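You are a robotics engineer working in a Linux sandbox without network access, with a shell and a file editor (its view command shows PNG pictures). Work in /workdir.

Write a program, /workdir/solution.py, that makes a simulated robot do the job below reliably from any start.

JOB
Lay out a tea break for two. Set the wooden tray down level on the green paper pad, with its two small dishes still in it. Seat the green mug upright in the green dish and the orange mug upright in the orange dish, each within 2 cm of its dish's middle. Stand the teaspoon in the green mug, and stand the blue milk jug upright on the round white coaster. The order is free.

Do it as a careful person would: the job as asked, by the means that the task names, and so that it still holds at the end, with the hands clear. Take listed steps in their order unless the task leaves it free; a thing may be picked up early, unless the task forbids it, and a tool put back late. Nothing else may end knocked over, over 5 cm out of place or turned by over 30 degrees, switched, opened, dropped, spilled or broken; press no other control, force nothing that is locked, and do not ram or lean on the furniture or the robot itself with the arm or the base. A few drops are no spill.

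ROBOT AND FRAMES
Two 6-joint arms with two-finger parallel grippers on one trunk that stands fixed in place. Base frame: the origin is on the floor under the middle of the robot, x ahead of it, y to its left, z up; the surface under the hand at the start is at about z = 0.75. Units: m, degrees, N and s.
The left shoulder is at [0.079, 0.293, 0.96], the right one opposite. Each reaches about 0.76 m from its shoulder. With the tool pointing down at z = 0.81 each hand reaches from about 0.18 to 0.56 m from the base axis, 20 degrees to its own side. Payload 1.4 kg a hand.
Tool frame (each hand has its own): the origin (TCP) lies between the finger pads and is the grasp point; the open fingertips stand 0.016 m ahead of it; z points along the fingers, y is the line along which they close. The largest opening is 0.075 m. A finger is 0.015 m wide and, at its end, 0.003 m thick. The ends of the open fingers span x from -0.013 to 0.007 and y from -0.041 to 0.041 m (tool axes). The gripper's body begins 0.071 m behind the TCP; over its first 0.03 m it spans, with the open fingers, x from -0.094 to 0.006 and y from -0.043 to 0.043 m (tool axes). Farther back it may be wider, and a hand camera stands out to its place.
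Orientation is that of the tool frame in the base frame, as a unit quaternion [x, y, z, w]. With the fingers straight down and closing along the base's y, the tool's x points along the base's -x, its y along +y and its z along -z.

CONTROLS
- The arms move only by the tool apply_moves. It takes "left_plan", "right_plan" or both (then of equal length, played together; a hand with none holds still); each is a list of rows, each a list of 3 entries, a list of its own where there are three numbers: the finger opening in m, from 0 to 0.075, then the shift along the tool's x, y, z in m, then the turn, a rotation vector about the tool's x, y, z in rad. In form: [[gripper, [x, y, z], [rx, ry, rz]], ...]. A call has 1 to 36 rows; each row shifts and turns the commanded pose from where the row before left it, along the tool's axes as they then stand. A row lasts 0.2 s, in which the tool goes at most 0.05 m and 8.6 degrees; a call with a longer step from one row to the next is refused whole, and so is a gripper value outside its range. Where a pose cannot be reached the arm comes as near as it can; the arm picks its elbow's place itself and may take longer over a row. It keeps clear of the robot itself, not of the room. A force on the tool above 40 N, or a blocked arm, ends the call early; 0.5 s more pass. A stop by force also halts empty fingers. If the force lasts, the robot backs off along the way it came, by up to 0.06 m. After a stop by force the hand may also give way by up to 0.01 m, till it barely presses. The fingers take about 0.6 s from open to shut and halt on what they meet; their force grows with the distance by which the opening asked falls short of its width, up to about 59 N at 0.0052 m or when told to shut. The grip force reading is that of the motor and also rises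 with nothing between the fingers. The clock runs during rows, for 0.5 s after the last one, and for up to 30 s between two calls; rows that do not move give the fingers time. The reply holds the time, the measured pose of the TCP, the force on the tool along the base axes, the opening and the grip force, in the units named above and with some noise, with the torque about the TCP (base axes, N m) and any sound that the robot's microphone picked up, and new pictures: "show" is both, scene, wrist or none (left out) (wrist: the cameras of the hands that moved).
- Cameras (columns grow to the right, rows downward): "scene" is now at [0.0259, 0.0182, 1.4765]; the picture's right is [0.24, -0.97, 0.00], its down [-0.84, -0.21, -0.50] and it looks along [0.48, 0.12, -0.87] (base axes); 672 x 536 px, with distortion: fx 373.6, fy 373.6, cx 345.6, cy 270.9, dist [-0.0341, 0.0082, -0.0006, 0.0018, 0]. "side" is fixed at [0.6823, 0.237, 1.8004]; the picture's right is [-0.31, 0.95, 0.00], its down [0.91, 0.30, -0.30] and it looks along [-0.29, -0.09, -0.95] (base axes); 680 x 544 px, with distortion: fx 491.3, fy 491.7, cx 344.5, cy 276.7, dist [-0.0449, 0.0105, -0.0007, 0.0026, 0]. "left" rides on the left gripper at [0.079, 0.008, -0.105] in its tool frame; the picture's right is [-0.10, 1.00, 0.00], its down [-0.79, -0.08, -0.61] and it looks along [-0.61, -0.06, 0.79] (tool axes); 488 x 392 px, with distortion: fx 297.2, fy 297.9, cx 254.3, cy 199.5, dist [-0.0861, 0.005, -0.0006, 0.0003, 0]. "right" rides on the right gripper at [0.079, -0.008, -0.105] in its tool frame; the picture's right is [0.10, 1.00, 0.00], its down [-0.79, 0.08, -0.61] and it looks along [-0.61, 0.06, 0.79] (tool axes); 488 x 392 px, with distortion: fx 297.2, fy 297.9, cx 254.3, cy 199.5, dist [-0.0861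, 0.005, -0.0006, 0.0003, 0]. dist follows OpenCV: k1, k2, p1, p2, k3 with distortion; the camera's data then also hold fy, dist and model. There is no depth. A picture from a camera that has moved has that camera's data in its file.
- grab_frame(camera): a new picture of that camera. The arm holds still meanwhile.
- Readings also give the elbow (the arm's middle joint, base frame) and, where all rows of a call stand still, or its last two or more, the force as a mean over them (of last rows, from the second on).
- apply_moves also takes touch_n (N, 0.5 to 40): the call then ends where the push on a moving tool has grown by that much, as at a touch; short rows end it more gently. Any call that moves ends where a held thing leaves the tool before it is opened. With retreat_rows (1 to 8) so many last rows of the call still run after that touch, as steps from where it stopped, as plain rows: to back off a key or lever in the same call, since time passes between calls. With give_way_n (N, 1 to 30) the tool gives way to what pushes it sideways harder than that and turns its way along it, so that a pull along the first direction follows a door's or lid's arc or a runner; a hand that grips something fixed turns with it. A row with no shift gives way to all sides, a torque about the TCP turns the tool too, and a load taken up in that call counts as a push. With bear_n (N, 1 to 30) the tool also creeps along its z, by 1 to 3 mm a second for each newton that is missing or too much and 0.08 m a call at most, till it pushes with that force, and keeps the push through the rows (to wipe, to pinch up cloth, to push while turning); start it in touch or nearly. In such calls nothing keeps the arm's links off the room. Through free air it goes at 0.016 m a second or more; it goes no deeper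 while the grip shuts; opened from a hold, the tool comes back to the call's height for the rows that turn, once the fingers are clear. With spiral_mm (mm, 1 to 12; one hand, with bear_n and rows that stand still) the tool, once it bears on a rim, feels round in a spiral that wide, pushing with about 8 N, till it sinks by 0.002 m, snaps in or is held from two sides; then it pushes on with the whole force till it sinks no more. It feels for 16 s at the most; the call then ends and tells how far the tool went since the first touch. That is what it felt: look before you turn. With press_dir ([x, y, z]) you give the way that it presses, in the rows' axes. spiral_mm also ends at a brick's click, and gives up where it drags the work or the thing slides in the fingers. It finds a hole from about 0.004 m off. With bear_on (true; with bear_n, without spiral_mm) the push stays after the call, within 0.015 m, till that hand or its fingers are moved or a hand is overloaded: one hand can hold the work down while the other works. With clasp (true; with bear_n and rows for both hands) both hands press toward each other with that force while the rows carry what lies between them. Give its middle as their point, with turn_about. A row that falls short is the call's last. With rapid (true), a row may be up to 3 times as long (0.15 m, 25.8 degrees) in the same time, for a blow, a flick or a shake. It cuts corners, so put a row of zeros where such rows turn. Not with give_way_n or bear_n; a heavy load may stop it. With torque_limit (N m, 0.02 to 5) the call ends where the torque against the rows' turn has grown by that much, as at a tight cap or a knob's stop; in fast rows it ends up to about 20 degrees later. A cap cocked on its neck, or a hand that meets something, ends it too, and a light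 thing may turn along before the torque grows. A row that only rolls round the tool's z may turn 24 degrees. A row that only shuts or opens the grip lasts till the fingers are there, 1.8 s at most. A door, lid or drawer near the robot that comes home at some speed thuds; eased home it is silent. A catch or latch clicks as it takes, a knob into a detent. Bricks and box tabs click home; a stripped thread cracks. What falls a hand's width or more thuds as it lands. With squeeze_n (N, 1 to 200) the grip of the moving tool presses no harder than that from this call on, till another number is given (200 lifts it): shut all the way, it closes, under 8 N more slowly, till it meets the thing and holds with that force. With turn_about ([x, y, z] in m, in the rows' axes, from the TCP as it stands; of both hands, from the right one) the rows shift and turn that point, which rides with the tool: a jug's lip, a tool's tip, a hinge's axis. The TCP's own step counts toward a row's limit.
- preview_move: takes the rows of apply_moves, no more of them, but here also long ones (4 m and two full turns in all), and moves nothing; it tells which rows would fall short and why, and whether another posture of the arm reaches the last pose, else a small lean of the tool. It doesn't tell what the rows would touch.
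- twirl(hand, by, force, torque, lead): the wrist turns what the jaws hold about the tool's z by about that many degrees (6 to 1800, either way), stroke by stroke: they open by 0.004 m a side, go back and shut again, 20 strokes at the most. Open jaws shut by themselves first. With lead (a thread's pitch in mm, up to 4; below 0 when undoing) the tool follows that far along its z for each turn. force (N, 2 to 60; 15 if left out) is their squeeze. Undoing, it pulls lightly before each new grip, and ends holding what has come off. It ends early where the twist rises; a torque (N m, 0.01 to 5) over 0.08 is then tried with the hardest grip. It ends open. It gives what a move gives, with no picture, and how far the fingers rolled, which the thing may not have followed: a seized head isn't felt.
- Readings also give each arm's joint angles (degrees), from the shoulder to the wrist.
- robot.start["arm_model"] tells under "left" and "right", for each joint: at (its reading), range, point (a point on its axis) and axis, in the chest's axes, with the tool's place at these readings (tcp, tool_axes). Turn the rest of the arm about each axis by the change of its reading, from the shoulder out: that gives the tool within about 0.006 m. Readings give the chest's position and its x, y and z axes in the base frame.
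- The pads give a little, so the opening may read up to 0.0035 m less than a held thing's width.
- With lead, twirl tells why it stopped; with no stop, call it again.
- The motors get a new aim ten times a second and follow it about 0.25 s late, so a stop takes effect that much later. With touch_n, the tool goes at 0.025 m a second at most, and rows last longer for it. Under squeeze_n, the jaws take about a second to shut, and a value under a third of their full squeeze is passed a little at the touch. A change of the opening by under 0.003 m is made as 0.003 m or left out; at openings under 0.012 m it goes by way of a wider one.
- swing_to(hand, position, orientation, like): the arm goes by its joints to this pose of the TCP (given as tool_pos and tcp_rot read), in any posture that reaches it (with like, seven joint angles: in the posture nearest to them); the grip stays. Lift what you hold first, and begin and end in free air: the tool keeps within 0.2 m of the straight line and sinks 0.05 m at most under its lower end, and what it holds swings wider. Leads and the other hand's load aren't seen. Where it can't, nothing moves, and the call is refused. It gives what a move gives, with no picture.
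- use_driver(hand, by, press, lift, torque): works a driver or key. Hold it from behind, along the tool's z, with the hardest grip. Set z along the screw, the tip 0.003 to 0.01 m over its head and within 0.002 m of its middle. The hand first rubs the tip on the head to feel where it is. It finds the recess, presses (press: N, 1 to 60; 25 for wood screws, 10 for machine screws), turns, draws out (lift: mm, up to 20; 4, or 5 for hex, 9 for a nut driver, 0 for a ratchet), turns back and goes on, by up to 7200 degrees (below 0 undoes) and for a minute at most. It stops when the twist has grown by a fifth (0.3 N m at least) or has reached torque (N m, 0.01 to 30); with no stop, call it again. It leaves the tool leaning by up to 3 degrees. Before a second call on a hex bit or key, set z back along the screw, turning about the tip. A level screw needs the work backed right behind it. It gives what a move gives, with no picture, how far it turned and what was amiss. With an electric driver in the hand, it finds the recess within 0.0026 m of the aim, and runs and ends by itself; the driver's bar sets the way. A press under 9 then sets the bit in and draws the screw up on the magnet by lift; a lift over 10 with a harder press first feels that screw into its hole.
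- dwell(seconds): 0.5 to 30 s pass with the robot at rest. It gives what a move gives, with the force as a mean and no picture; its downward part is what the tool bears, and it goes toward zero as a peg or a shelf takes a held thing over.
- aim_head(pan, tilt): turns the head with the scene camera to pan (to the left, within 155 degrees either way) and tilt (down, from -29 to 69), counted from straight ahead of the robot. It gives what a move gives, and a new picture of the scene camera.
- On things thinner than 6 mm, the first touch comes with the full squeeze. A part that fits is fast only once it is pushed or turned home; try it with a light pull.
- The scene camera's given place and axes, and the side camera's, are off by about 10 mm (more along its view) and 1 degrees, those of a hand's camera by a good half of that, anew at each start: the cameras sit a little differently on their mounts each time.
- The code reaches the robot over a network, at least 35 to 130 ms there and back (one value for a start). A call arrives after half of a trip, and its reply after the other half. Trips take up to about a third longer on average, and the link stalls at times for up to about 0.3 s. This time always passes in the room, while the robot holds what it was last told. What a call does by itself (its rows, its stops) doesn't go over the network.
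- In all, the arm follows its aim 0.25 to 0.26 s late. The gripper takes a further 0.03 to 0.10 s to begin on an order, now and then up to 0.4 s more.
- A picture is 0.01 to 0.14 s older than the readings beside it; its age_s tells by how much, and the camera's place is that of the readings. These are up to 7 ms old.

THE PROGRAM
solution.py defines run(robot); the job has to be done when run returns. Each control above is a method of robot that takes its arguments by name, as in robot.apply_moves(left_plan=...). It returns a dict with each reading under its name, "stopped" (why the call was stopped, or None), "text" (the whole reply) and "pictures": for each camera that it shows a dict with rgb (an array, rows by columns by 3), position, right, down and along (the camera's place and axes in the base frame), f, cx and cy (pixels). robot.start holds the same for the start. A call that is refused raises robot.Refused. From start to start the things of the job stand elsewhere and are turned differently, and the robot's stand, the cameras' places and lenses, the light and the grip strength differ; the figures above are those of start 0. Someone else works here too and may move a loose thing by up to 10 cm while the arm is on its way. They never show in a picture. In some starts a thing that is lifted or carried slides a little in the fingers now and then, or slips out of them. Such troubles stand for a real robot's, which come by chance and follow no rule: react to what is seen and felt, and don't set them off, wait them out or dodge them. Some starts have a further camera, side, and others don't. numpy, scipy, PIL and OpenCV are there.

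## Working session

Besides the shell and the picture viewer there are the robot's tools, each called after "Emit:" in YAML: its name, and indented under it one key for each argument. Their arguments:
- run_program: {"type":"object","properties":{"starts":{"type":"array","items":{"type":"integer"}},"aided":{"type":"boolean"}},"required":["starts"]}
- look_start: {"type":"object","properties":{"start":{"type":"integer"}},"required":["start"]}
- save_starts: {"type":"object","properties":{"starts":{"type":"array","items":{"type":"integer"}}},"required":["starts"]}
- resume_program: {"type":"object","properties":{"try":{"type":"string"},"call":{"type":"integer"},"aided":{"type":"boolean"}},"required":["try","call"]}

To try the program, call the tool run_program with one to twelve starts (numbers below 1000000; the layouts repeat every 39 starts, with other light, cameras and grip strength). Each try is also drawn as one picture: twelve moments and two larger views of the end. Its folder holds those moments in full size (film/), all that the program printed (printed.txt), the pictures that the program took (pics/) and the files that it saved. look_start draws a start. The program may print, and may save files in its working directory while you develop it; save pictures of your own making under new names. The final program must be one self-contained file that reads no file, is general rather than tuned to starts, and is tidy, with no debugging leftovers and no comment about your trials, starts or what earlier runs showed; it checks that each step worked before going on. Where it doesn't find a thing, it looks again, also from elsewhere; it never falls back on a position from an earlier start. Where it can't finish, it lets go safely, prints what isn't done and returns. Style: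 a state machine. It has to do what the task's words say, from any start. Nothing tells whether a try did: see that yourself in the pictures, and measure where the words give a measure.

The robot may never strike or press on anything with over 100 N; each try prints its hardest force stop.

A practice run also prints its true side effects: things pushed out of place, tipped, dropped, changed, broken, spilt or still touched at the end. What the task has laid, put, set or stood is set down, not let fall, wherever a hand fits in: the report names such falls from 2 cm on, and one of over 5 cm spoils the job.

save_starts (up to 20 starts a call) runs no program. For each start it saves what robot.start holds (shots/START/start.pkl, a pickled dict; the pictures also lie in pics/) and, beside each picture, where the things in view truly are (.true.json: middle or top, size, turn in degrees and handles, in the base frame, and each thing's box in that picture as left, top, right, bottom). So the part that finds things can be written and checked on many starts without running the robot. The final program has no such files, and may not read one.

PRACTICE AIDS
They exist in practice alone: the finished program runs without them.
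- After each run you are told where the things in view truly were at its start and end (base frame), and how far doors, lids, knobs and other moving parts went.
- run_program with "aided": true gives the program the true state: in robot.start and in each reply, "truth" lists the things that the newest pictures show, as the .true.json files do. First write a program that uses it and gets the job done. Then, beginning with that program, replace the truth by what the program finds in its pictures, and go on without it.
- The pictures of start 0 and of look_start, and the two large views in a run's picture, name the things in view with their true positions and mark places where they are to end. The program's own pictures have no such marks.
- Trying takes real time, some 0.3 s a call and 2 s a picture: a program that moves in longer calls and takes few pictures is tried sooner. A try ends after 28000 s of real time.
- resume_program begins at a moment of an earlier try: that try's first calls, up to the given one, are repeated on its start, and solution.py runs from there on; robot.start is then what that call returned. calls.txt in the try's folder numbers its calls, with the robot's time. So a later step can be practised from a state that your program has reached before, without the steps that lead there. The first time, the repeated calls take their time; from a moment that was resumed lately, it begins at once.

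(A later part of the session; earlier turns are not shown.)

```bash
cd /workdir && ls -la . prog src tools && wc -l prog/*.py && cat prog/a_geometry.py
```

```text
.:
total 80
drwxr-xr-x 10 agent agent  4096 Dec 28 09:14 .
drwxr-xr-x 22 root  root   4096 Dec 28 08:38 ..
drwxr-xr-x  2 agent agent  4096 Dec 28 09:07 out
drwxr-xr-x  2 agent agent  4096 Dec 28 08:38 pics
drwxr-xr-x  2 agent agent  4096 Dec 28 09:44 prog
drwxr-xr-x 11 agent agent  4096 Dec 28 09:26 runs
drwxr-xr-x 42 agent agent  4096 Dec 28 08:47 shots
-rw-r--r--  1 agent agent 40409 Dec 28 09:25 solution.py
drwxr-xr-x  2 agent agent  4096 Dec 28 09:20 src
drwxr-xr-x  3 agent agent  4096 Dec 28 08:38 start0
drwxr-xr-x  2 agent agent  4096 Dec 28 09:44 tools

prog:
total 80
drwxr-xr-x  2 agent agent  4096 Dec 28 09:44 .
drwxr-xr-x 10 agent agent  4096 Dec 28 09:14 ..
-rw-r--r--  1 agent agent  6177 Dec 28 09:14 a_geometry.py
-rw-r--r--  1 agent agent  8104 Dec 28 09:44 b_things.py
-rw-r--r--  1 agent agent 21197 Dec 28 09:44 c_scene.py
-rw-r--r--  1 agent agent 15893 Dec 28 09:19 d_planner.py
-rw-r--r--  1 agent agent  4312 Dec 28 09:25 e_arm.py
-rw-r--r--  1 agent agent  5825 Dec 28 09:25 f_job.py

src:
total 40
drwxr-xr-x  2 agent agent 4096 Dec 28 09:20 .
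drwxr-xr-x 10 agent agent 4096 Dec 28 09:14 ..
-rw-r--r--  1 agent agent 5414 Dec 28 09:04 core0.py
-rw-r--r--  1 agent agent 1549 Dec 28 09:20 devlog.py
-rw-r--r--  1 agent agent 1699 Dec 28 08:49 e1.py
-rw-r--r--  1 agent agent 1572 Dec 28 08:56 e2.py
-rw-r--r--  1 agent agent 3145 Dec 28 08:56 explore_lib.py
-rw-r--r--  1 agent agent 1440 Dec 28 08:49 kin.py
-rw-r--r--  1 agent agent 1939 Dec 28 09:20 stub_scene.py

tools:
total 80
drwxr-xr-x  2 agent agent 4096 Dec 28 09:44 .
drwxr-xr-x 10 agent agent 4096 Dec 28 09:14 ..
-rw-r--r--  1 agent agent 3376 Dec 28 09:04 bundle.py
-rw-r--r--  1 agent agent 4986 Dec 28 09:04 calib.py
-rw-r--r--  1 agent agent 2301 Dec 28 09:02 col.py
-rw-r--r--  1 agent agent 2220 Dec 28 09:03 common.py
-rw-r--r--  1 agent agent 2185 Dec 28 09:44 dev.py
-rw-r--r--  1 agent agent 1665 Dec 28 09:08 handerr.py
-rw-r--r--  1 agent agent 1731 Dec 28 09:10 handshape.py
-rw-r--r--  1 agent agent  802 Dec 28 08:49 kin0.py
-rw-r--r--  1 agent agent  856 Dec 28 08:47 mont.py
-rw-r--r--  1 agent agent  947 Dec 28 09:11 spoonpics.py
-rw-r--r--  1 agent agent  834 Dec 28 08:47 summ.py
-rw-r--r--  1 agent agent  622 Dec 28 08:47 summ2.py
-rw-r--r--  1 agent agent  848 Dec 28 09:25 sysid.py
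-rw-r--r--  1 agent agent  730 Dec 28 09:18 t.py
-rw-r--r--  1 agent agent 1282 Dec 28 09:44 testfind.py
-rw-r--r--  1 agent agent 1147 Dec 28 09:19 testplan.py
-rw-r--r--  1 agent agent  765 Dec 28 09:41 track.py
  165 prog/a_geometry.py
  159 prog/b_things.py
  362 prog/c_scene.py
  288 prog/d_planner.py
   95 prog/e_arm.py
  159 prog/f_job.py
 1228 total
"""Lays out a tea break for two.

The program has four layers: geometry, a picture of the scene that is kept up to date from the
cameras (Scene), a planner that picks grasps and paths in it (Planner), and a state machine that
moves one thing at a time and checks each step (TeaBreak).

Poses are 4 x 4 matrices, mostly in batches. Lengths are in metres, angles in degrees.
"""
from dataclasses import dataclass

import cv2
import numpy as np
from scipy.spatial.transform import Rotation

SIDES = ("left", "right")
TABLE = 0.75
OPEN = 0.075


# ---------------------------------------------------------------- geometry

def shift(x=0.0, y=0.0, z=0.0):
    offset = np.stack(np.broadcast_arrays(x, y, z), -1)
    pose = np.tile(np.eye(4), offset.shape[:-1] + (1, 1))
    pose[..., :3, 3] = offset
    return pose


def turn(axis, angle):
    i, j = {"x": (1, 2), "y": (2, 0), "z": (0, 1)}[axis]
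    pose = np.tile(np.eye(4), np.shape(angle) + (1, 1))
    pose[..., i, i] = pose[..., j, j] = np.cos(np.radians(angle))
    pose[..., j, i] = np.sin(np.radians(angle))
    pose[..., i, j] = -pose[..., j, i]
    return pose


def pointing(heading, tilt=0.0, lean=0.0):
    """A tool that points down, tilted towards a heading and leant along its closing line."""
    return turn("z", heading) @ turn("y", 180 - tilt) @ turn("x", lean)


def frame(position, axes):
    pose = shift(*position)
    pose[:3, :3] = axes
    return pose


def nudge(step):
    """The pose for a shift and a rotation vector (radians)."""
    return frame(step[:3], cv2.Rodrigues(np.array(step[3:], float))[0])


def step_between(start, end):
    local = np.linalg.inv(start) @ end
    return np.r_[local[:3, 3], Rotation.from_matrix(local[:3, :3]).as_rotvec()]


def transform(pose, points):
    return np.asarray(points) @ np.swapaxes(pose[..., :3, :3], -1, -2) + pose[..., None, :3, 3]


def distance(a, b):
    return np.linalg.norm(a[..., :3, 3] - b[..., :3, 3], axis=-1)


def tilt_of(pose):
    return np.degrees(np.arccos(np.clip(pose[..., 2, 2], -1, 1)))


def yaw_of(pose):
    return np.degrees(np.arctan2(pose[..., 1, 0], pose[..., 0, 0]))


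def levelled(pose, height):
    return shift(pose[0, 3], pose[1, 3], height) @ turn("z", yaw_of(pose))


def wrap(angle):
    return (angle + 180) % 360 - 180


def ramp(value, zero, one):
    return np.clip((value - zero) / (one - zero), 0, 1)


def grid(*axes):
    return [values.ravel() for values in np.meshgrid(*axes, indexing="ij")]


# ---------------------------------------------------------------- the arms

ARM_BASE = {"left": (0.06, 0.3, 0.96), "right": (0.06, -0.3, 0.96)}
SHOULDER, UPPER_ARM, FOREARM, WRIST = 0.02, 0.264, (-0.06, 0.0, 0.245), 0.074
HAND = (0.044, 0.0, 0.1663)
JOINT_MIN = np.array([-140.0, -86.0, 19.0, -87.0, -87.0, -117.0])
JOINT_MAX = np.array([140.0, 116.0, 172.0, 87.0, 87.0, 117.0])


def link_poses(side, joints):
    """The pose of each of the six joints, then that of the tool."""
    offsets = (ARM_BASE[side], (SHOULDER, 0, 0), (0, 0, UPPER_ARM), FOREARM, (0, 0, WRIST), (0, 0, 0))
    poses = [np.eye(4)]
    for offset, axis, angle in zip(offsets, "zyyyxz", np.moveaxis(joints, -1, 0)):
        poses.append(poses[-1] @ shift(*offset) @ turn(axis, angle))
    return poses[1:] + [poses[-1] @ shift(*HAND)]


def tool_pose(side, joints):
    return link_poses(side, joints)[-1]


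def joints_for(side, tool):
    """Joint angles for a tool pose; out of reach the elbow comes out straight, past its limit."""
    wrist = tool[..., :3, 3] - tool[..., :3, :3] @ np.array(HAND) - ARM_BASE[side]
    swing = np.arctan2(wrist[..., 1], wrist[..., 0])
    local = turn("z", -np.degrees(swing)) @ tool
    yaw = -np.arcsin(np.clip(local[..., 1, 2], -1, 1))
    pitch = np.arctan2(local[..., 0, 2], local[..., 2, 2]) % (2 * np.pi)
    roll = np.arctan2(local[..., 1, 0], local[..., 1, 1])
    out = np.hypot(wrist[..., 0], wrist[..., 1]) - SHOULDER - WRIST * np.sin(pitch)
    up = wrist[..., 2] - WRIST * np.cos(pitch)
    fore, crook = np.linalg.norm(FOREARM), np.arctan2(-FOREARM[0], FOREARM[2])
    bend = np.arccos(np.clip((out ** 2 + up ** 2 - UPPER_ARM ** 2 - fore ** 2) / (2 * UPPER_ARM * fore), -1, 1))
    shoulder = np.arctan2(out, up) - np.arctan2(fore * np.sin(bend), UPPER_ARM + fore * np.cos(bend))
    elbow = bend + crook
    return np.degrees(np.stack([swing, shoulder, elbow, pitch - shoulder - elbow, yaw, roll], -1))


def joint_room(joints):
    """How far the tightest joint is from its limit; below zero the pose cannot be reached."""
    return np.minimum(joints - JOINT_MIN, JOINT_MAX - joints).min(-1)


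def within_limits(joints):
    return np.clip(joints, JOINT_MIN, JOINT_MAX)


def jacobian(side, joints):
    """The step of the tool, along its own axes, for each radian of each joint."""
    *links, tool = link_poses(side, joints)
    columns = []
    for link, axis in zip(links, (2, 1, 1, 1, 0, 2)):
        local = np.linalg.inv(tool) @ link
        columns.append(np.r_[np.cross(local[:3, 3], local[:3, axis]), local[:3, axis]])
    return np.transpose(columns)


# Balls (x, y, z, radius) that cover the hand, in the tool frame, and the links, by their index.
PALM_BALLS = np.array([(x, y, -0.083, 0.013) for x in (-0.082, -0.056, -0.03, -0.005) for y in (-0.031, 0, 0.031)]
                      + [(-0.044, 0, -0.12, 0.034), (-0.044, 0, -0.166, 0.038),
                         (0.02, 0, -0.12, 0.008), (0.052, 0, -0.118, 0.008), (0.085, 0, -0.113, 0.016)])
FINGER_BALLS = np.array([(0.003, 0.001, 0.014, 0.002), (-0.006, 0.001, 0.014, 0.002), (0.001, 0.003, -0.005, 0.004),
                         (-0.017, 0.003, -0.005, 0.004), (-0.002, 0.007, -0.028, 0.008), (-0.03, 0.007, -0.028, 0.008),
                         (-0.006, 0.012, -0.055, 0.012), (-0.045, 0.012, -0.055, 0.012),
                         (-0.006, 0.013, -0.078, 0.013), (-0.078, 0.013, -0.078, 0.013)])
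LINK_BALLS = {2: np.array([(0, 0, 0, 0.05)] + [(-0.06, 0, z, 0.04) for z in (0.06, 0.12, 0.18, 0.245)]),
              3: np.array([(-0.07, 0, 0.074, 0.044), (-0.05, 0, 0.02, 0.035)])}


def finger_balls(gap):
    one = FINGER_BALLS + (0, gap / 2, 0, 0)
    return np.vstack([one, one * (1, -1, 1, 1)])
```

```bash
cd /workdir && cat prog/b_things.py
```

```text
# ---------------------------------------------------------------- the things

def ring(radius, z, count=40):
    angles = np.arange(count) * 2 * np.pi / count
    return np.c_[radius * np.cos(angles), radius * np.sin(angles), np.full(count, z)]


def lathe(*profile, count=40):
    return np.vstack([ring(radius, z, count) for radius, z in profile])


def oblong(half_x, half_y, z, count=12):
    corners = np.array([(-1, -1), (1, -1), (1, 1), (-1, 1), (-1, -1)]) * (half_x, half_y)
    flat = np.vstack([np.linspace(a, b, count, endpoint=False) for a, b in zip(corners, corners[1:])])
    return np.c_[flat, np.full(len(flat), z)]


def tube(sections):
    """Convex pieces that join each cross-section to the next."""
    return [np.vstack(pair) for pair in zip(sections, sections[1:])]


def handle_sections(x, z, reach, rise, thick, wide):
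    around = np.arange(8) * np.pi / 4
    return np.array([np.c_[x + (reach + thick * np.cos(around)) * np.cos(angle), wide * np.sin(around),
                           z + (rise + thick * np.cos(around)) * np.sin(angle)]
                     for angle in np.radians(np.linspace(-105, 110, 9))])


@dataclass
class Probe:
    """Points of a thing at which a picture must show a paint."""
    paint: str
    points: np.ndarray
    beside: np.ndarray = None   # for each point, one just off the thing that must look different
    facing: np.ndarray = None   # for each point, the side from which it can be seen


@dataclass
class Shape:
    """A kind of thing. Its origin is at its foot; a handle points along x, the spoon's stem against it."""
    parts: list    # (paint, convex pieces), in the order in which they cover each other
    probes: list   # the first of them does not depend on how the thing is turned
    solids: list   # rounded blocks to keep clear of: x, half length, half width, rounding, bottom, top
    level: int     # things of a higher level stand on those of a lower one
    yaws: range
    weight: float = 0.0


MUG_HEIGHT, MUG_RADIUS, MUG_FLOOR = 0.095, 0.039, 0.008
PAD_HEIGHT, COASTER_HEIGHT, TRAY_FLOOR, DISH_SEAT = 0.007, 0.005, 0.005, 0.0175
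TRAY_HALF, PAD_HALF = np.array([0.085, 0.1]), np.array([0.106, 0.1405])
SPOON_TIP, SPOON_END = 0.022, -0.118
ROUND = range(1)


def mug_shape(paint):
    grip = handle_sections(0.0448, 0.057, 0.027, 0.0285, 0.0045, 0.007)
    wall, mouth = lathe((0.036, 0.008), (0.037, 0.045), (0.038, 0.085), count=20), lathe((0.033, 0.095), (0.02, 0.095), count=12)
    return Shape([(paint, [lathe((0.0328, 0), (0.0373, 0.005), (0.0395, 0.0965))] + tube(grip)), ("mouth", [ring(0.038, 0.0965)])],
                 [Probe(paint, wall, facing=wall * (1, 1, 0)), Probe("mouth", mouth, facing=mouth * (0, 0, 1)),
                  Probe(paint + " mug", np.repeat(grip[1:-1].mean(1), 2, 0))],
                 [(0, 0, 0, MUG_RADIUS, 0, MUG_HEIGHT), (0.055, 0.015, 0, 0.007, 0.025, 0.09)], 3, range(0, 360, 10), 3.2)


def jug_shape():
    grip = handle_sections(0.04, 0.065, 0.032, 0.027, 0.004, 0.006)
    spout = [(-0.038, y, 0.1005) for y in (-0.003, 0.003)]
    body = [lathe((0.0247, 0), (0.0325, 0.02), (0.0371, 0.038), (0.0345, 0.055), (0.0297, 0.074)),
            lathe((0.0297, 0.074), (0.028, 0.085)), np.vstack([lathe((0.028, 0.085), (0.0303, 0.1005)), spout])]
    return Shape([("blue", body + tube(grip))],
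                 [Probe("blue", lathe((0.022, 0.004), (0.033, 0.038), (0.026, 0.097), count=16)),
                  Probe("blue", np.repeat(np.vstack([grip[1:-1].mean(1), [(-0.034, 0, 0.099)]]), 2, 0))],
                 [(0, 0, 0, 0.037, 0, 0.062), (0, 0, 0, 0.03, 0.062, 0.1), (-0.03, 0.004, 0, 0.005, 0.085, 0.1),
                  (0.05, 0.02, 0, 0.006, 0.034, 0.096)], 3, range(0, 360, 10), 3.0)


def spoon_shape():
    bowl = np.vstack([ring(1, 0.0105) * (SPOON_TIP, 0.0145, 1), ring(1, 0.002) * (0.011, 0.007, 1)])
    x, half, z = np.transpose([(SPOON_END, 0.004, 0.002), (-0.098, 0.0048, 0.008), (-0.073, 0.0035, 0.012),
                               (-0.043, 0.002, 0.013), (-0.021, 0.002, 0.0105)])
    stem = tube([np.array([(x[i], y, z[i] + dz) for y in (-half[i], half[i]) for dz in (-0.001, 0.001)]) for i in range(len(x))])
    along = np.linspace(SPOON_END + 0.006, -0.03, 20)
    spine = np.c_[along, 0 * along, np.interp(along, x, z)]
    return Shape([("steel", [bowl] + stem)],
                 [Probe("steel", ring(0.008, 0.01, 16), ring(0.03, 0.01, 16)),
                  Probe("steel", spine, spine + np.outer((-1) ** np.arange(len(spine)), (0, 0.013, 0)))],
                 [(-0.056, 0.056, 0, 0.006, 0, 0.014), (0, 0.007, 0, 0.015, 0, 0.012)], 2, range(0, 360, 2), 0.3)


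def tray_shape():
    out = np.sign(oblong(1, 1, 0)) * (abs(oblong(1, 1, 0)) == 1)
    foot, top = oblong(*TRAY_HALF, 0), oblong(*TRAY_HALF, 0.03)
    return Shape([("wood", [np.vstack([oblong(0.083, 0.099, z) for z in (0, 0.029)])])],
                 [Probe("tray", lathe((0.075, 0.025), (0.04, 0.02), count=16)),
                  Probe("wood", foot - 0.005 * out + (0, 0, 0.003), foot + 0.008 * out, out + (0, 0, 0.2)),
                  Probe("wood", top - 0.006 * out - (0, 0, 0.002), top + 0.007 * out, (0, 0, 0.2) - out)],
                 [(0, *TRAY_HALF, 0, 0, 0.03)], 1, range(-90, 90, 5), 4.2)


def dish_shape(paint):
    return Shape([(paint, [lathe((0.019, 0), (0.045, 0.0185))])], [Probe(paint, ring(0.038, 0.017), ring(0.053, 0.018))],
                 [(0, 0, 0, 0.036, 0, 0.011), (0, 0, 0, 0.045, 0.011, 0.018)], 2, ROUND)


SHAPES = {
    "jug": jug_shape(),
    "green mug": mug_shape("green"),
    "orange mug": mug_shape("orange"),
    "green dish": dish_shape("mint"),
    "orange dish": dish_shape("peach"),
    "tray": tray_shape(),
    "pad": Shape([("paper", [oblong(*PAD_HALF + 0.001, PAD_HEIGHT)])],
                 [Probe("paper", ring(0.098, PAD_HEIGHT, 24)),
                  Probe("paper", oblong(*PAD_HALF - 0.011, PAD_HEIGHT), oblong(*PAD_HALF + 0.011, PAD_HEIGHT))],
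                 [(0, *PAD_HALF, 0, 0, PAD_HEIGHT)], 0, range(-90, 90, 4)),
    "coaster": Shape([("white", [ring(0.047, COASTER_HEIGHT)])],
                     [Probe("white", ring(0.04, COASTER_HEIGHT), ring(0.056, COASTER_HEIGHT))],
                     [(0, 0, 0, 0.047, 0, COASTER_HEIGHT)], 0, ROUND),
    "spoon": spoon_shape(),
}
DISHES = {"green mug": "green dish", "orange mug": "orange dish"}


def skin_balls(name):
    """Points spread over the outside of a thing, as balls without a radius."""
    points = np.vstack([piece for _, pieces in SHAPES[name].parts for piece in pieces])
    chosen = [points[0]]
    while len(chosen) < 30:
        chosen.append(points[np.linalg.norm(points[:, None] - chosen, axis=2).min(1).argmax()])
    return np.c_[chosen, np.zeros(len(chosen))]


SKINS = {name: skin_balls(name) for name in SHAPES}


def finger_pieces(gap):
    sections = [np.array([(x, y, z) for x in (0.0054, back) for y in (0, thick)]) + (0, gap / 2 + 0.0004, 0)
                for z, back, thick in ((0.016, -0.008, 0.003), (-0.009, -0.024, 0.0067), (-0.03, -0.038, 0.0156),
                                       (-0.05, -0.052, 0.0243), (-0.071, -0.066, 0.0233))]
    return [piece * (1, side, 1) for piece in tube(sections) for side in (1, -1)]


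def palm_pieces(gap):
    return [np.vstack([oblong(half_x, half_y, z) + (x, y, 0) for z in (-0.1, front)])
            for x, y, half_x, half_y, front in ((-0.029, 0, 0.041, gap / 2 + 0.03, -0.065), (-0.046, 0.005, 0.044, 0.065, -0.068))]


def arm_pieces(side, joints, gap):
    """Convex pieces that cover an arm as seen from afar."""
    links = link_poses(side, joints)
    corners = np.transpose(grid(*[(-1, 1)] * 3)) * 0.85
    upper_arm = np.array([(0, 0, z, 0.05) for z in np.linspace(0, UPPER_ARM, 5)])
    groups = [(links[1], upper_arm), (links[2], LINK_BALLS[2]), (links[3], LINK_BALLS[3]),
              (links[-1], PALM_BALLS[:-3]), (links[-1], PALM_BALLS[-3:])]
    return ([transform(pose, (balls[:, None, :3] + corners * balls[:, None, 3:]).reshape(-1, 3)) for pose, balls in groups]
            + [transform(links[-1], piece) for piece in finger_pieces(gap) + palm_pieces(gap)[:1]])
```

```bash
cd /workdir && cat prog/c_scene.py
```

```text
# ---------------------------------------------------------------- seeing

# Each paint as log red over green, log blue over green and log brightness, all relative to the table top.
PAINTS = {"table": (0, 0, 0), "paper": (-0.42, -0.03, -0.14), "green": (-0.62, -0.4, -0.8), "orange": (0.54, -0.8, -0.8),
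          "mint": (-0.48, -0.1, -0.28), "peach": (0.34, -0.15, -0.3), "blue": (-0.62, 0.87, -1.0),
          "white": (-0.09, 0.34, 0.19), "wood": (0.1, 0, -0.33), "mouth": (-0.05, 0.26, -0.3),
          "steel": (-0.02, 0.3, -0.4), "dark": (-0.08, 0.3, -1.5)}


def contrast_axis(paint, behind=PAINTS["table"]):
    """Weights that turn the difference between two paints into 1, trusting hue more than brightness."""
    change = np.subtract(paint, behind)
    weighted = change * (1, 0.6, 0.15)
    return weighted / np.maximum((weighted * change).sum(-1, keepdims=True), 1e-3)


class View:
    """A picture, with maps of how well each pixel suits each paint."""

    def __init__(self, picture):
        self.rgb = picture["rgb"].astype(np.float32)
        self.size = np.array(self.rgb.shape[1::-1])
        self.focal = np.array([picture["f"], picture.get("fy", picture["f"])])
        self.centre = np.array([picture["cx"], picture["cy"]])
        self.distortion = picture.get("dist", np.zeros(5))
        axes = Rotation.from_matrix(np.transpose([picture[key] for key in ("right", "down", "along")]))
        self.given_pose = frame(picture["position"], axes.as_matrix())
        red, green, blue = np.moveaxis(np.log(cv2.GaussianBlur(self.rgb, (0, 0), 0.7) + 6), 2, 0)
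        u, v, light = red - green - 0.09, blue - green + 0.35, green - 5.3
        self.colour = np.dstack([u, v, light])
        greenish, reddish = ramp(u, -0.15, -0.3) * ramp(v, 0.4, 0.25), ramp(u, 0.16, 0.28)
        grey = ramp(v, 0.08, 0.18) * ramp(abs(u + 0.04), 0.24, 0.16)
        self.maps = {"paper": greenish, "mint": greenish, "green": greenish, "peach": reddish, "orange": reddish,
                     "blue": ramp(v - u, 0.6, 0.9) * ramp(v, 0.35, 0.5), "white": grey * ramp(light, -0.7, -0.4),
                     "mouth": grey * ramp(light, -2.2, -1.7), "steel": ramp(v, 0.02, 0.14) * ramp(abs(u), 0.3, 0.2),
                     "wood": ramp(u, -0.08, 0) * ramp(u, 0.42, 0.3), "dark": ramp(light, -0.4, -0.8)}
        self.maps["tray"] = np.maximum(np.maximum(greenish, reddish), self.maps["wood"] * ramp(u - 0.3 * light, 0.05, 0.15))
        for paint in ("green", "orange"):
            self.maps[paint + " mug"] = np.maximum(self.maps[paint], self.maps["mouth"])

    def pixels(self, points):
        x, y = np.moveaxis(points[..., :2] / np.maximum(points[..., 2:], 1e-3), -1, 0)
        k1, k2, p1, p2 = self.distortion[:4]
        r2 = np.minimum(x * x + y * y, 2.0)
        k = 1 + k1 * r2 + k2 * r2 * r2
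        return np.stack([x * k + 2 * p1 * x * y + p2 * (r2 + 2 * x * x),
                         y * k + 2 * p2 * x * y + p1 * (r2 + 2 * y * y)], -1) * self.focal + self.centre

    def inside(self, pixels, border=1):
        return ((pixels > border) & (pixels < self.size - 1 - border)).all(-1)

    def sample(self, image, pixels):
        return cv2.remap(image, pixels.astype(np.float32), None, cv2.INTER_LINEAR, borderMode=cv2.BORDER_REPLICATE)

    def match(self, probes, poses, hidden):
        """For poses in the camera's frame: how well the probes suit the picture, and what share of them is in sight."""
        found, in_sight, total = np.zeros((3, len(poses)))
        for probe in probes:
            points = transform(poses, probe.points)
            pixels = self.pixels(points)
            weight = np.ones(points.shape[:2])
            if probe.facing is not None:
                facing = probe.facing @ np.swapaxes(poses[:, :3, :3], 1, 2)
                cosine = -(facing * points).sum(2) / np.linalg.norm(facing, axis=2) / np.linalg.norm(points, axis=2)
                weight = ramp(cosine, 0.03, 0.2)
            seen = weight * self.inside(pixels) * (points[..., 2] > 0.03) * (self.sample(hidden, pixels) == 0)
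            suits = self.sample(self.maps[probe.paint], pixels)
            if probe.beside is not None:
                beside = self.pixels(transform(poses, probe.beside))
                seen *= self.inside(beside) * (self.sample(hidden, beside) == 0)
                change = self.sample(self.colour, pixels) - self.sample(self.colour, beside)
                suits = suits * ramp(change @ contrast_axis(PAINTS[probe.paint]), 0.05, 0.35)
            found += (seen * suits).sum(1)
            in_sight += seen.sum(1)
            total += weight.sum(1)
        return found / np.maximum(in_sight, 1e-6), in_sight / np.maximum(total, 1e-6)

    def outline(self, piece):
        """The corners of a convex piece's outline, in the camera's frame, or None if it is out of sight."""
        piece = piece[piece[:, 2] > 0.02]
        flat = (piece[:, :2] / piece[:, 2:]).astype(np.float32)
        if len(piece) < 3 or (flat.min(0) > 1.5).any() or (flat.max(0) < -1.5).any():
            return None
        corners = cv2.convexHull(flat, returnPoints=False)[:, 0]
        return piece[np.r_[corners, corners[0]]] if len(corners) > 2 else None

    def trace(self, layers, spacing=4):
        """Draws layers (owner, paint, pieces) back to front and samples the outlines that stay in sight."""
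        index = np.zeros(self.rgb.shape[:2], np.uint8)
        samples = [np.zeros((0, 6))]
        for number, (_, paint, pieces) in enumerate(layers, 1):
            for corners in filter(lambda corners: corners is not None, map(self.outline, pieces)):
                pixels = np.clip(self.pixels(corners), -3000, 3000)
                cv2.fillPoly(index, [np.round(pixels * 8).astype(np.int32)], number, shift=3)
                if paint:
                    sides = np.diff(pixels, axis=0)
                    lengths = np.hypot(*sides.T) + 1e-9
                    ends = np.r_[0, np.cumsum(lengths)]
                    way = np.arange(spacing / 2, ends[-1], spacing)
                    k = np.searchsorted(ends, way) - 1
                    share = ((way - ends[k]) / lengths[k])[:, None]
                    share = share * corners[k, 2:] / (share * corners[k, 2:] + (1 - share) * corners[k + 1, 2:])
                    samples.append(np.c_[np.full(len(k), number), corners[k] + (corners[k + 1] - corners[k]) * share,
                                         sides[k, ::-1] * (1, -1) / lengths[k, None]])
        samples = np.vstack(samples)
        samples = samples[self.inside(self.pixels(samples[:, 1:4]), 5)]
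        layer, points, normals = samples[:, 0].astype(int), samples[:, 1:4], samples[:, 4:]
        pixels = self.pixels(points)
        deep, within, behind, far = (index[tuple(np.round(pixels + off * normals).astype(int).T[::-1])] for off in (-3, -1, 2.5, 4.5))
        free = (within == layer) & (deep <= layer) & (behind < layer) & (far < layer)
        return index, layer[free], behind[free], points[free], normals[free]

    def edges(self, paint, behind, pixels, normals, reach):
        """Looks across one outline for a paint's edge: how many pixels out it lies, and how sure that is."""
        def across(image, offsets):
            return self.sample(image, pixels[:, None] + normals[:, None] * offsets[..., None])

        wide = np.arange(-reach - 4, reach + 5.0)[None]
        level = (across(self.colour, wide) * contrast_axis(PAINTS[paint], behind)[:, None]).sum(2)
        step = cv2.filter2D(level, -1, np.array([[0.2, 0.4, 0.4, 0, -0.4, -0.4, -0.2]]))
        suits = across(self.maps[paint], wide)
        peak = (step[:, 4:-4] >= step[:, 3:-5]) & (step[:, 4:-4] >= step[:, 5:-3])
        sure = peak * ramp(step[:, 4:-4], 0.05, 0.55) * np.maximum(suits[:, 3:-5], suits[:, 2:-6])
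        offsets, rows, expected, slack = wide[0, 4:-4], np.arange(len(pixels)), 0, reach
        if reach > 5:
            shifts = np.transpose(grid(*[np.linspace(-reach, reach, 25)] * 2))
            shifts = shifts[np.hypot(*shifts.T) <= reach]
            slack = 2 + reach / 8
            spread = cv2.dilate(sure, np.ones((1, 1 + 2 * int(slack / 2)), np.uint8))
            votes = spread[rows, np.round(shifts @ normals.T).astype(int) + reach].sum(1)
            expected = normals @ shifts[np.argmax(votes * (1 - 0.3 * (shifts ** 2).sum(1) / reach ** 2)), :, None]
        nearness = np.exp(-0.7 * ((offsets - expected) / slack) ** 2) * np.ones_like(sure)
        best = np.argmax(sure * nearness, 1)
        fine = offsets[best, None] + np.arange(-3, 3.1, 0.5)
        strip = across(self.rgb, fine)
        slope = -(np.diff(strip, axis=1) * (strip[:, :3].mean(1) - strip[:, -3:].mean(1))[:, None]).sum(2)
        slope = np.maximum(slope, 0) ** 2 + 1e-6
        sure = sure[rows, best] * (nearness[rows, best] > 0.1)
        return (slope * (fine[:, 1:] - 0.25)).sum(1) / slope.sum(1), sure * (sure > 0.2)


def spread(shifts, turns):
    """Standard deviations of a step, from millimetres and degrees."""
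    return np.r_[np.broadcast_to(shifts, 3) / 1000, np.radians(np.broadcast_to(turns, 3))]


CAMERA_ERROR, MOUNT_ERROR = spread((8, 8, 14), 0.9), spread((3, 3, 6), 0.5)
JOINT_ERROR, FLEX = np.radians((0.5, 0.5, 0.6, 1.5, 1.5, 3.0)), spread(1.5, 0.7)
STANDING, IN_HAND = spread((12, 12, 0.5), (0.3, 0.3, 12)), spread(4, 5)
DRIFT, SLIDE = spread((1, 1, 0.1), (0.05, 0.05, 1)), spread(1.5, 2)
FOUND, IN_SIGHT = 0.62, 0.3


class Scene:
    """Where things, hands and cameras truly are: a tree of poses, each with a Kalman filtered correction.

    A hand's pose is its reading, corrected for constant errors of the joints and for a flex that
    changes with the posture. Every picture is fitted with all of these at once.
    """

    def __init__(self, start):
        nodes = [*SHAPES, *SIDES, *(side + " joints" for side in SIDES), *(name + " camera" for name in (*SIDES, "scene", "side"))]
        self.slot = {node: slice(6 * i, 6 * i + 6) for i, node in enumerate(nodes)}
        self.mean, self.covariance = np.zeros(6 * len(nodes)), np.eye(6 * len(nodes))
        self.parent, self.base, self.lever, self.joints, self.gap = {}, {}, {}, {}, {}
        self.missing = set(SHAPES)
        for side in SIDES:
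            self.reset(side + " joints", None, np.eye(4), JOINT_ERROR)
            self.reset(side, side + " joints", np.eye(4), FLEX)
        self.read(start)
        for side in SIDES:
            mount = np.linalg.inv(self.reading(side)) @ View(start["pictures"][side]).given_pose
            self.reset(side + " camera", side, mount, MOUNT_ERROR)
        for camera in ("scene", "side"):
            self.reset(camera + " camera", None, np.eye(4), CAMERA_ERROR)

    def reset(self, node, parent, pose, deviation):
        slot = self.slot[node]
        self.parent[node], self.base[node], self.mean[slot] = parent, pose, 0
        self.covariance[slot], self.covariance[:, slot] = 0, 0
        self.covariance[slot, slot] = np.diag(deviation ** 2)

    def loosen(self, node, deviation):
        self.covariance[self.slot[node], self.slot[node]] += np.diag(deviation ** 2)

    def read(self, reply):
        for side in SIDES:
            reading = frame(reply[side + "_tool_pos"], Rotation.from_quat(reply[side + "_tcp_rot"]).as_matrix())
            joints = joints_for(side, reading)
            kept = np.exp(-np.linalg.norm(joints - self.joints.get(side, joints)) / 80)
            slot = self.slot[side]
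            self.mean[slot] *= kept
            self.covariance[slot] *= kept
            self.covariance[:, slot] *= kept
            self.loosen(side, FLEX * np.sqrt(1 - kept ** 2))
            self.base[side + " joints"], self.lever[side + " joints"] = reading, jacobian(side, joints)
            self.joints[side], self.gap[side] = joints, reply[side + "_finger_gap"]

    def reading(self, side):
        return self.base[side + " joints"]

    def local(self, node):
        return self.base[node] @ nudge(self.lever.get(node, np.eye(6)) @ self.mean[self.slot[node]])

    def pose(self, node):
        return self.pose(self.parent[node]) @ self.local(node) if self.parent[node] else self.local(node)

    def chain(self, node):
        return [node] + self.chain(self.parent[node]) if node else []

    def known(self):
        return [name for name in SHAPES if name in self.base]

    def held(self, name):
        return any(node in SIDES for node in self.chain(name))

    def attach(self, name, side, pose):
        self.reset(name, side, pose, IN_HAND)

    def put(self, name, pose, deviation=STANDING):
        carrier = "tray" if name in DISHES.values() and "tray" in self.base else None
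        self.reset(name, carrier, np.linalg.inv(self.pose(carrier)) @ pose if carrier else pose, deviation)

    def floor_under(self, name, x, y):
        """The height at which a thing would stand at these places."""
        floor = np.full(np.shape(x), TABLE + TRAY_FLOOR * (name in DISHES.values()))
        for support, half, rise in (("pad", PAD_HALF, PAD_HEIGHT), ("coaster", 0.035, COASTER_HEIGHT), ("tray", TRAY_HALF, TRAY_FLOOR),
                                    ("green dish", 0.025, DISH_SEAT), ("orange dish", 0.025, DISH_SEAT)):
            if support in self.base and SHAPES[support].level < SHAPES[name].level:
                pose = self.pose(support)
                over = (abs((np.stack([x, y], -1) - pose[:2, 3]) @ pose[:2, :2]) < half).all(-1)
                floor = np.where(over, np.maximum(floor, pose[2, 3] + rise), floor)
        return floor

    def layers(self, camera, names):
        """What the camera should see, back to front. Layers without a paint only hide others."""
        eye = self.pose(camera + " camera")
        into = np.linalg.inv(eye)

        def order(name):
            return SHAPES[name].level + 5 * self.held(name), -np.hypot(*(self.pose(name) - eye)[:2, 3])

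        layers = [(name, paint, [transform(into @ self.pose(name), piece) for piece in pieces])
                  for name in sorted(names, key=order) for paint, pieces in SHAPES[name].parts]
        for side in SIDES:
            hand = into @ self.pose(side)
            if side == camera:
                empty = self.gap[side] > 0.02 and side not in [self.parent[name] for name in self.known()]
                layers.append((side, "dark" if empty else None, [transform(hand, piece) for piece in finger_pieces(self.gap[side])]))
                layers.append((side, None, [transform(hand, piece) for piece in palm_pieces(self.gap[side])]))
            else:
                layers.append((side, None, [transform(into, piece) for piece in arm_pieces(side, self.joints[side], self.gap[side])]))
        return layers

    def sensitivity(self, view, camera, owner, points, normals):
        """How far outline points move along their normals, in pixels, with each entry of the state."""
        across = normals * view.focal / points[:, 2:]
        push = np.c_[across, -(across * points[:, :2]).sum(1) / points[:, 2]]
        into = np.linalg.inv(self.pose(camera + " camera"))
        rows = np.zeros((len(points), len(self.mean)))
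        for sign, chain in ((1, self.chain(owner)), (-1, self.chain(camera + " camera"))):
            for node in chain:
                pose = into @ self.pose(node)
                local = np.c_[push @ pose[:3, :3], np.cross(points - pose[:3, 3], push) @ pose[:3, :3]]
                rows[:, self.slot[node]] += sign * local @ self.lever.get(node, np.eye(6))
        return rows

    def fit(self, view, camera, names):
        """Moves the estimate until the outlines lie on the picture's edges. Returns the new covariance."""
        prior, information = self.mean.copy(), np.linalg.inv(self.covariance)
        total = information
        for narrowing in (1, 0.6, 0.3, 0.15, 0, 0):
            layers = self.layers(camera, names)
            _, layer, behind, points, normals = view.trace(layers)
            backdrop = np.array([PAINTS["table"]] + [PAINTS[paint or "table"] for _, paint, _ in layers])
            found = []
            for number in np.unique(layer):
                (owner, paint, _), own = layers[number - 1], layer == number
                rows = self.sensitivity(view, camera, owner, points[own], normals[own])
                doubt = np.sqrt(((rows @ self.covariance) * rows).sum(1).max())
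                reach = max(3, int(narrowing * min(4 + 2.5 * doubt, 50)))
                offsets, sure = view.edges(paint, backdrop[behind[own]], view.pixels(points[own]), normals[own], reach)
                found.append((rows, offsets, sure / max(2, own.sum() / 15), np.full(own.sum(), reach)))
            if not found:
                break
            rows, offsets, weights, reaches = map(np.concatenate, zip(*found))
            step = np.zeros(len(prior))
            for tolerance in (1, 0.5, 0.3, 0.2):
                trust = weights / (1 + ((offsets - rows @ step) / np.maximum(tolerance * reaches, 1.2)) ** 2) ** 2
                total = information + rows.T @ (rows * trust[:, None])
                step = np.linalg.solve(total, rows.T @ (trust * offsets) - information @ (self.mean - prior))
            self.mean = self.mean + step
        return np.linalg.inv(total)

    def hidden_from(self, view, camera, name, others):
        """The pixels in which the arms or other things may cover a thing."""
        layers = self.layers(camera, [other for other in others if other != name and SHAPES[other].level >= SHAPES[name].level
                                      and not {name, other} == set(DISHES.values())])
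        return (view.trace([(owner, None, pieces) for owner, _, pieces in layers])[0] > 0).astype(np.uint8)

    def search(self, view, camera, name, hidden):
        """The pose, anywhere within the arms' surroundings, at which a standing thing suits the picture best."""
        shape, into = SHAPES[name], np.linalg.inv(self.pose(camera + " camera"))
        x, y = grid(np.arange(0.08, 0.96, 0.005), np.arange(-0.75, 0.75, 0.005))
        near = np.hypot(x - 0.06, abs(y) - 0.3) < 0.92
        poses = shift(x, y, self.floor_under(name, x, y))[near]
        steady = [probe for probe in shape.probes if probe is shape.probes[0] or probe.paint == "mouth"]
        poses = poses[np.argsort(-self.ranks(view, steady, into @ poses, hidden))[:300]]
        poses = (poses[:, None] @ turn("z", np.array(shape.yaws))).reshape(-1, 4, 4)
        return poses[self.ranks(view, shape.probes, into @ poses, hidden).argmax()]

    @staticmethod
    def ranks(view, probes, poses, hidden):
        results = [view.match(probes, part, hidden) for part in np.array_split(poses, 1 + len(poses) // 4000)]
        score, share = map(np.concatenate, zip(*results))
        return 0.3 + (score - 0.3) * np.sqrt(share)

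    def judge(self, view, camera, name, others, pose=None):
        """True if the picture shows the thing at a pose, False if it shows that it is not there, None if it cannot tell."""
        pose = np.linalg.inv(self.pose(camera + " camera")) @ (self.pose(name) if pose is None else pose)
        score, share = view.match(SHAPES[name].probes, pose[None], self.hidden_from(view, camera, name, others))
        return None if share[0] < IN_SIGHT else bool(score[0] > FOUND)

    def observe(self, picture, camera, wanted=()):
        """Updates the estimate from a picture, and searches it for wanted things that are not where they were.

        Returns the names of the things that it shows.
        """
        view = View(picture)
        if camera not in SIDES:
            self.base[camera + " camera"] = view.given_pose
        for name in self.known():
            self.loosen(name, SLIDE if self.parent[name] in SIDES else DRIFT)
        prior = self.mean.copy()
        names = [name for name in self.known() if name not in self.missing]
        covariance = self.fit(view, camera, names)
        verdicts = {name: self.judge(view, camera, name, names) for name in names}
        gone = [name for name in names if verdicts[name] is False]
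        sought = [name for name in SHAPES if name in wanted and not verdicts.get(name) and not (name in self.base and self.held(name))]
        if gone or sought:
            names = [name for name in names if name not in gone]
            self.mean = prior.copy()
            self.fit(view, camera, names)
            finds = {}
            for name in sought:
                pose = self.search(view, camera, name, self.hidden_from(view, camera, name, names))
                if self.judge(view, camera, name, names, pose):
                    self.put(name, pose)
                    prior[self.slot[name]] = 0
                    names = list({*names, name})
            self.mean = prior
            for name in DISHES.values():
                if name in self.base and "tray" in self.base and self.parent[name] is None:
                    self.put(name, self.pose(name))
            covariance = self.fit(view, camera, names)
            verdicts = {name: self.judge(view, camera, name, names) for name in names}
        self.covariance = covariance
        shown = {name for name in names if verdicts[name]}
        self.missing = (self.missing | set(gone) & set(wanted)) - shown
        return shown
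```

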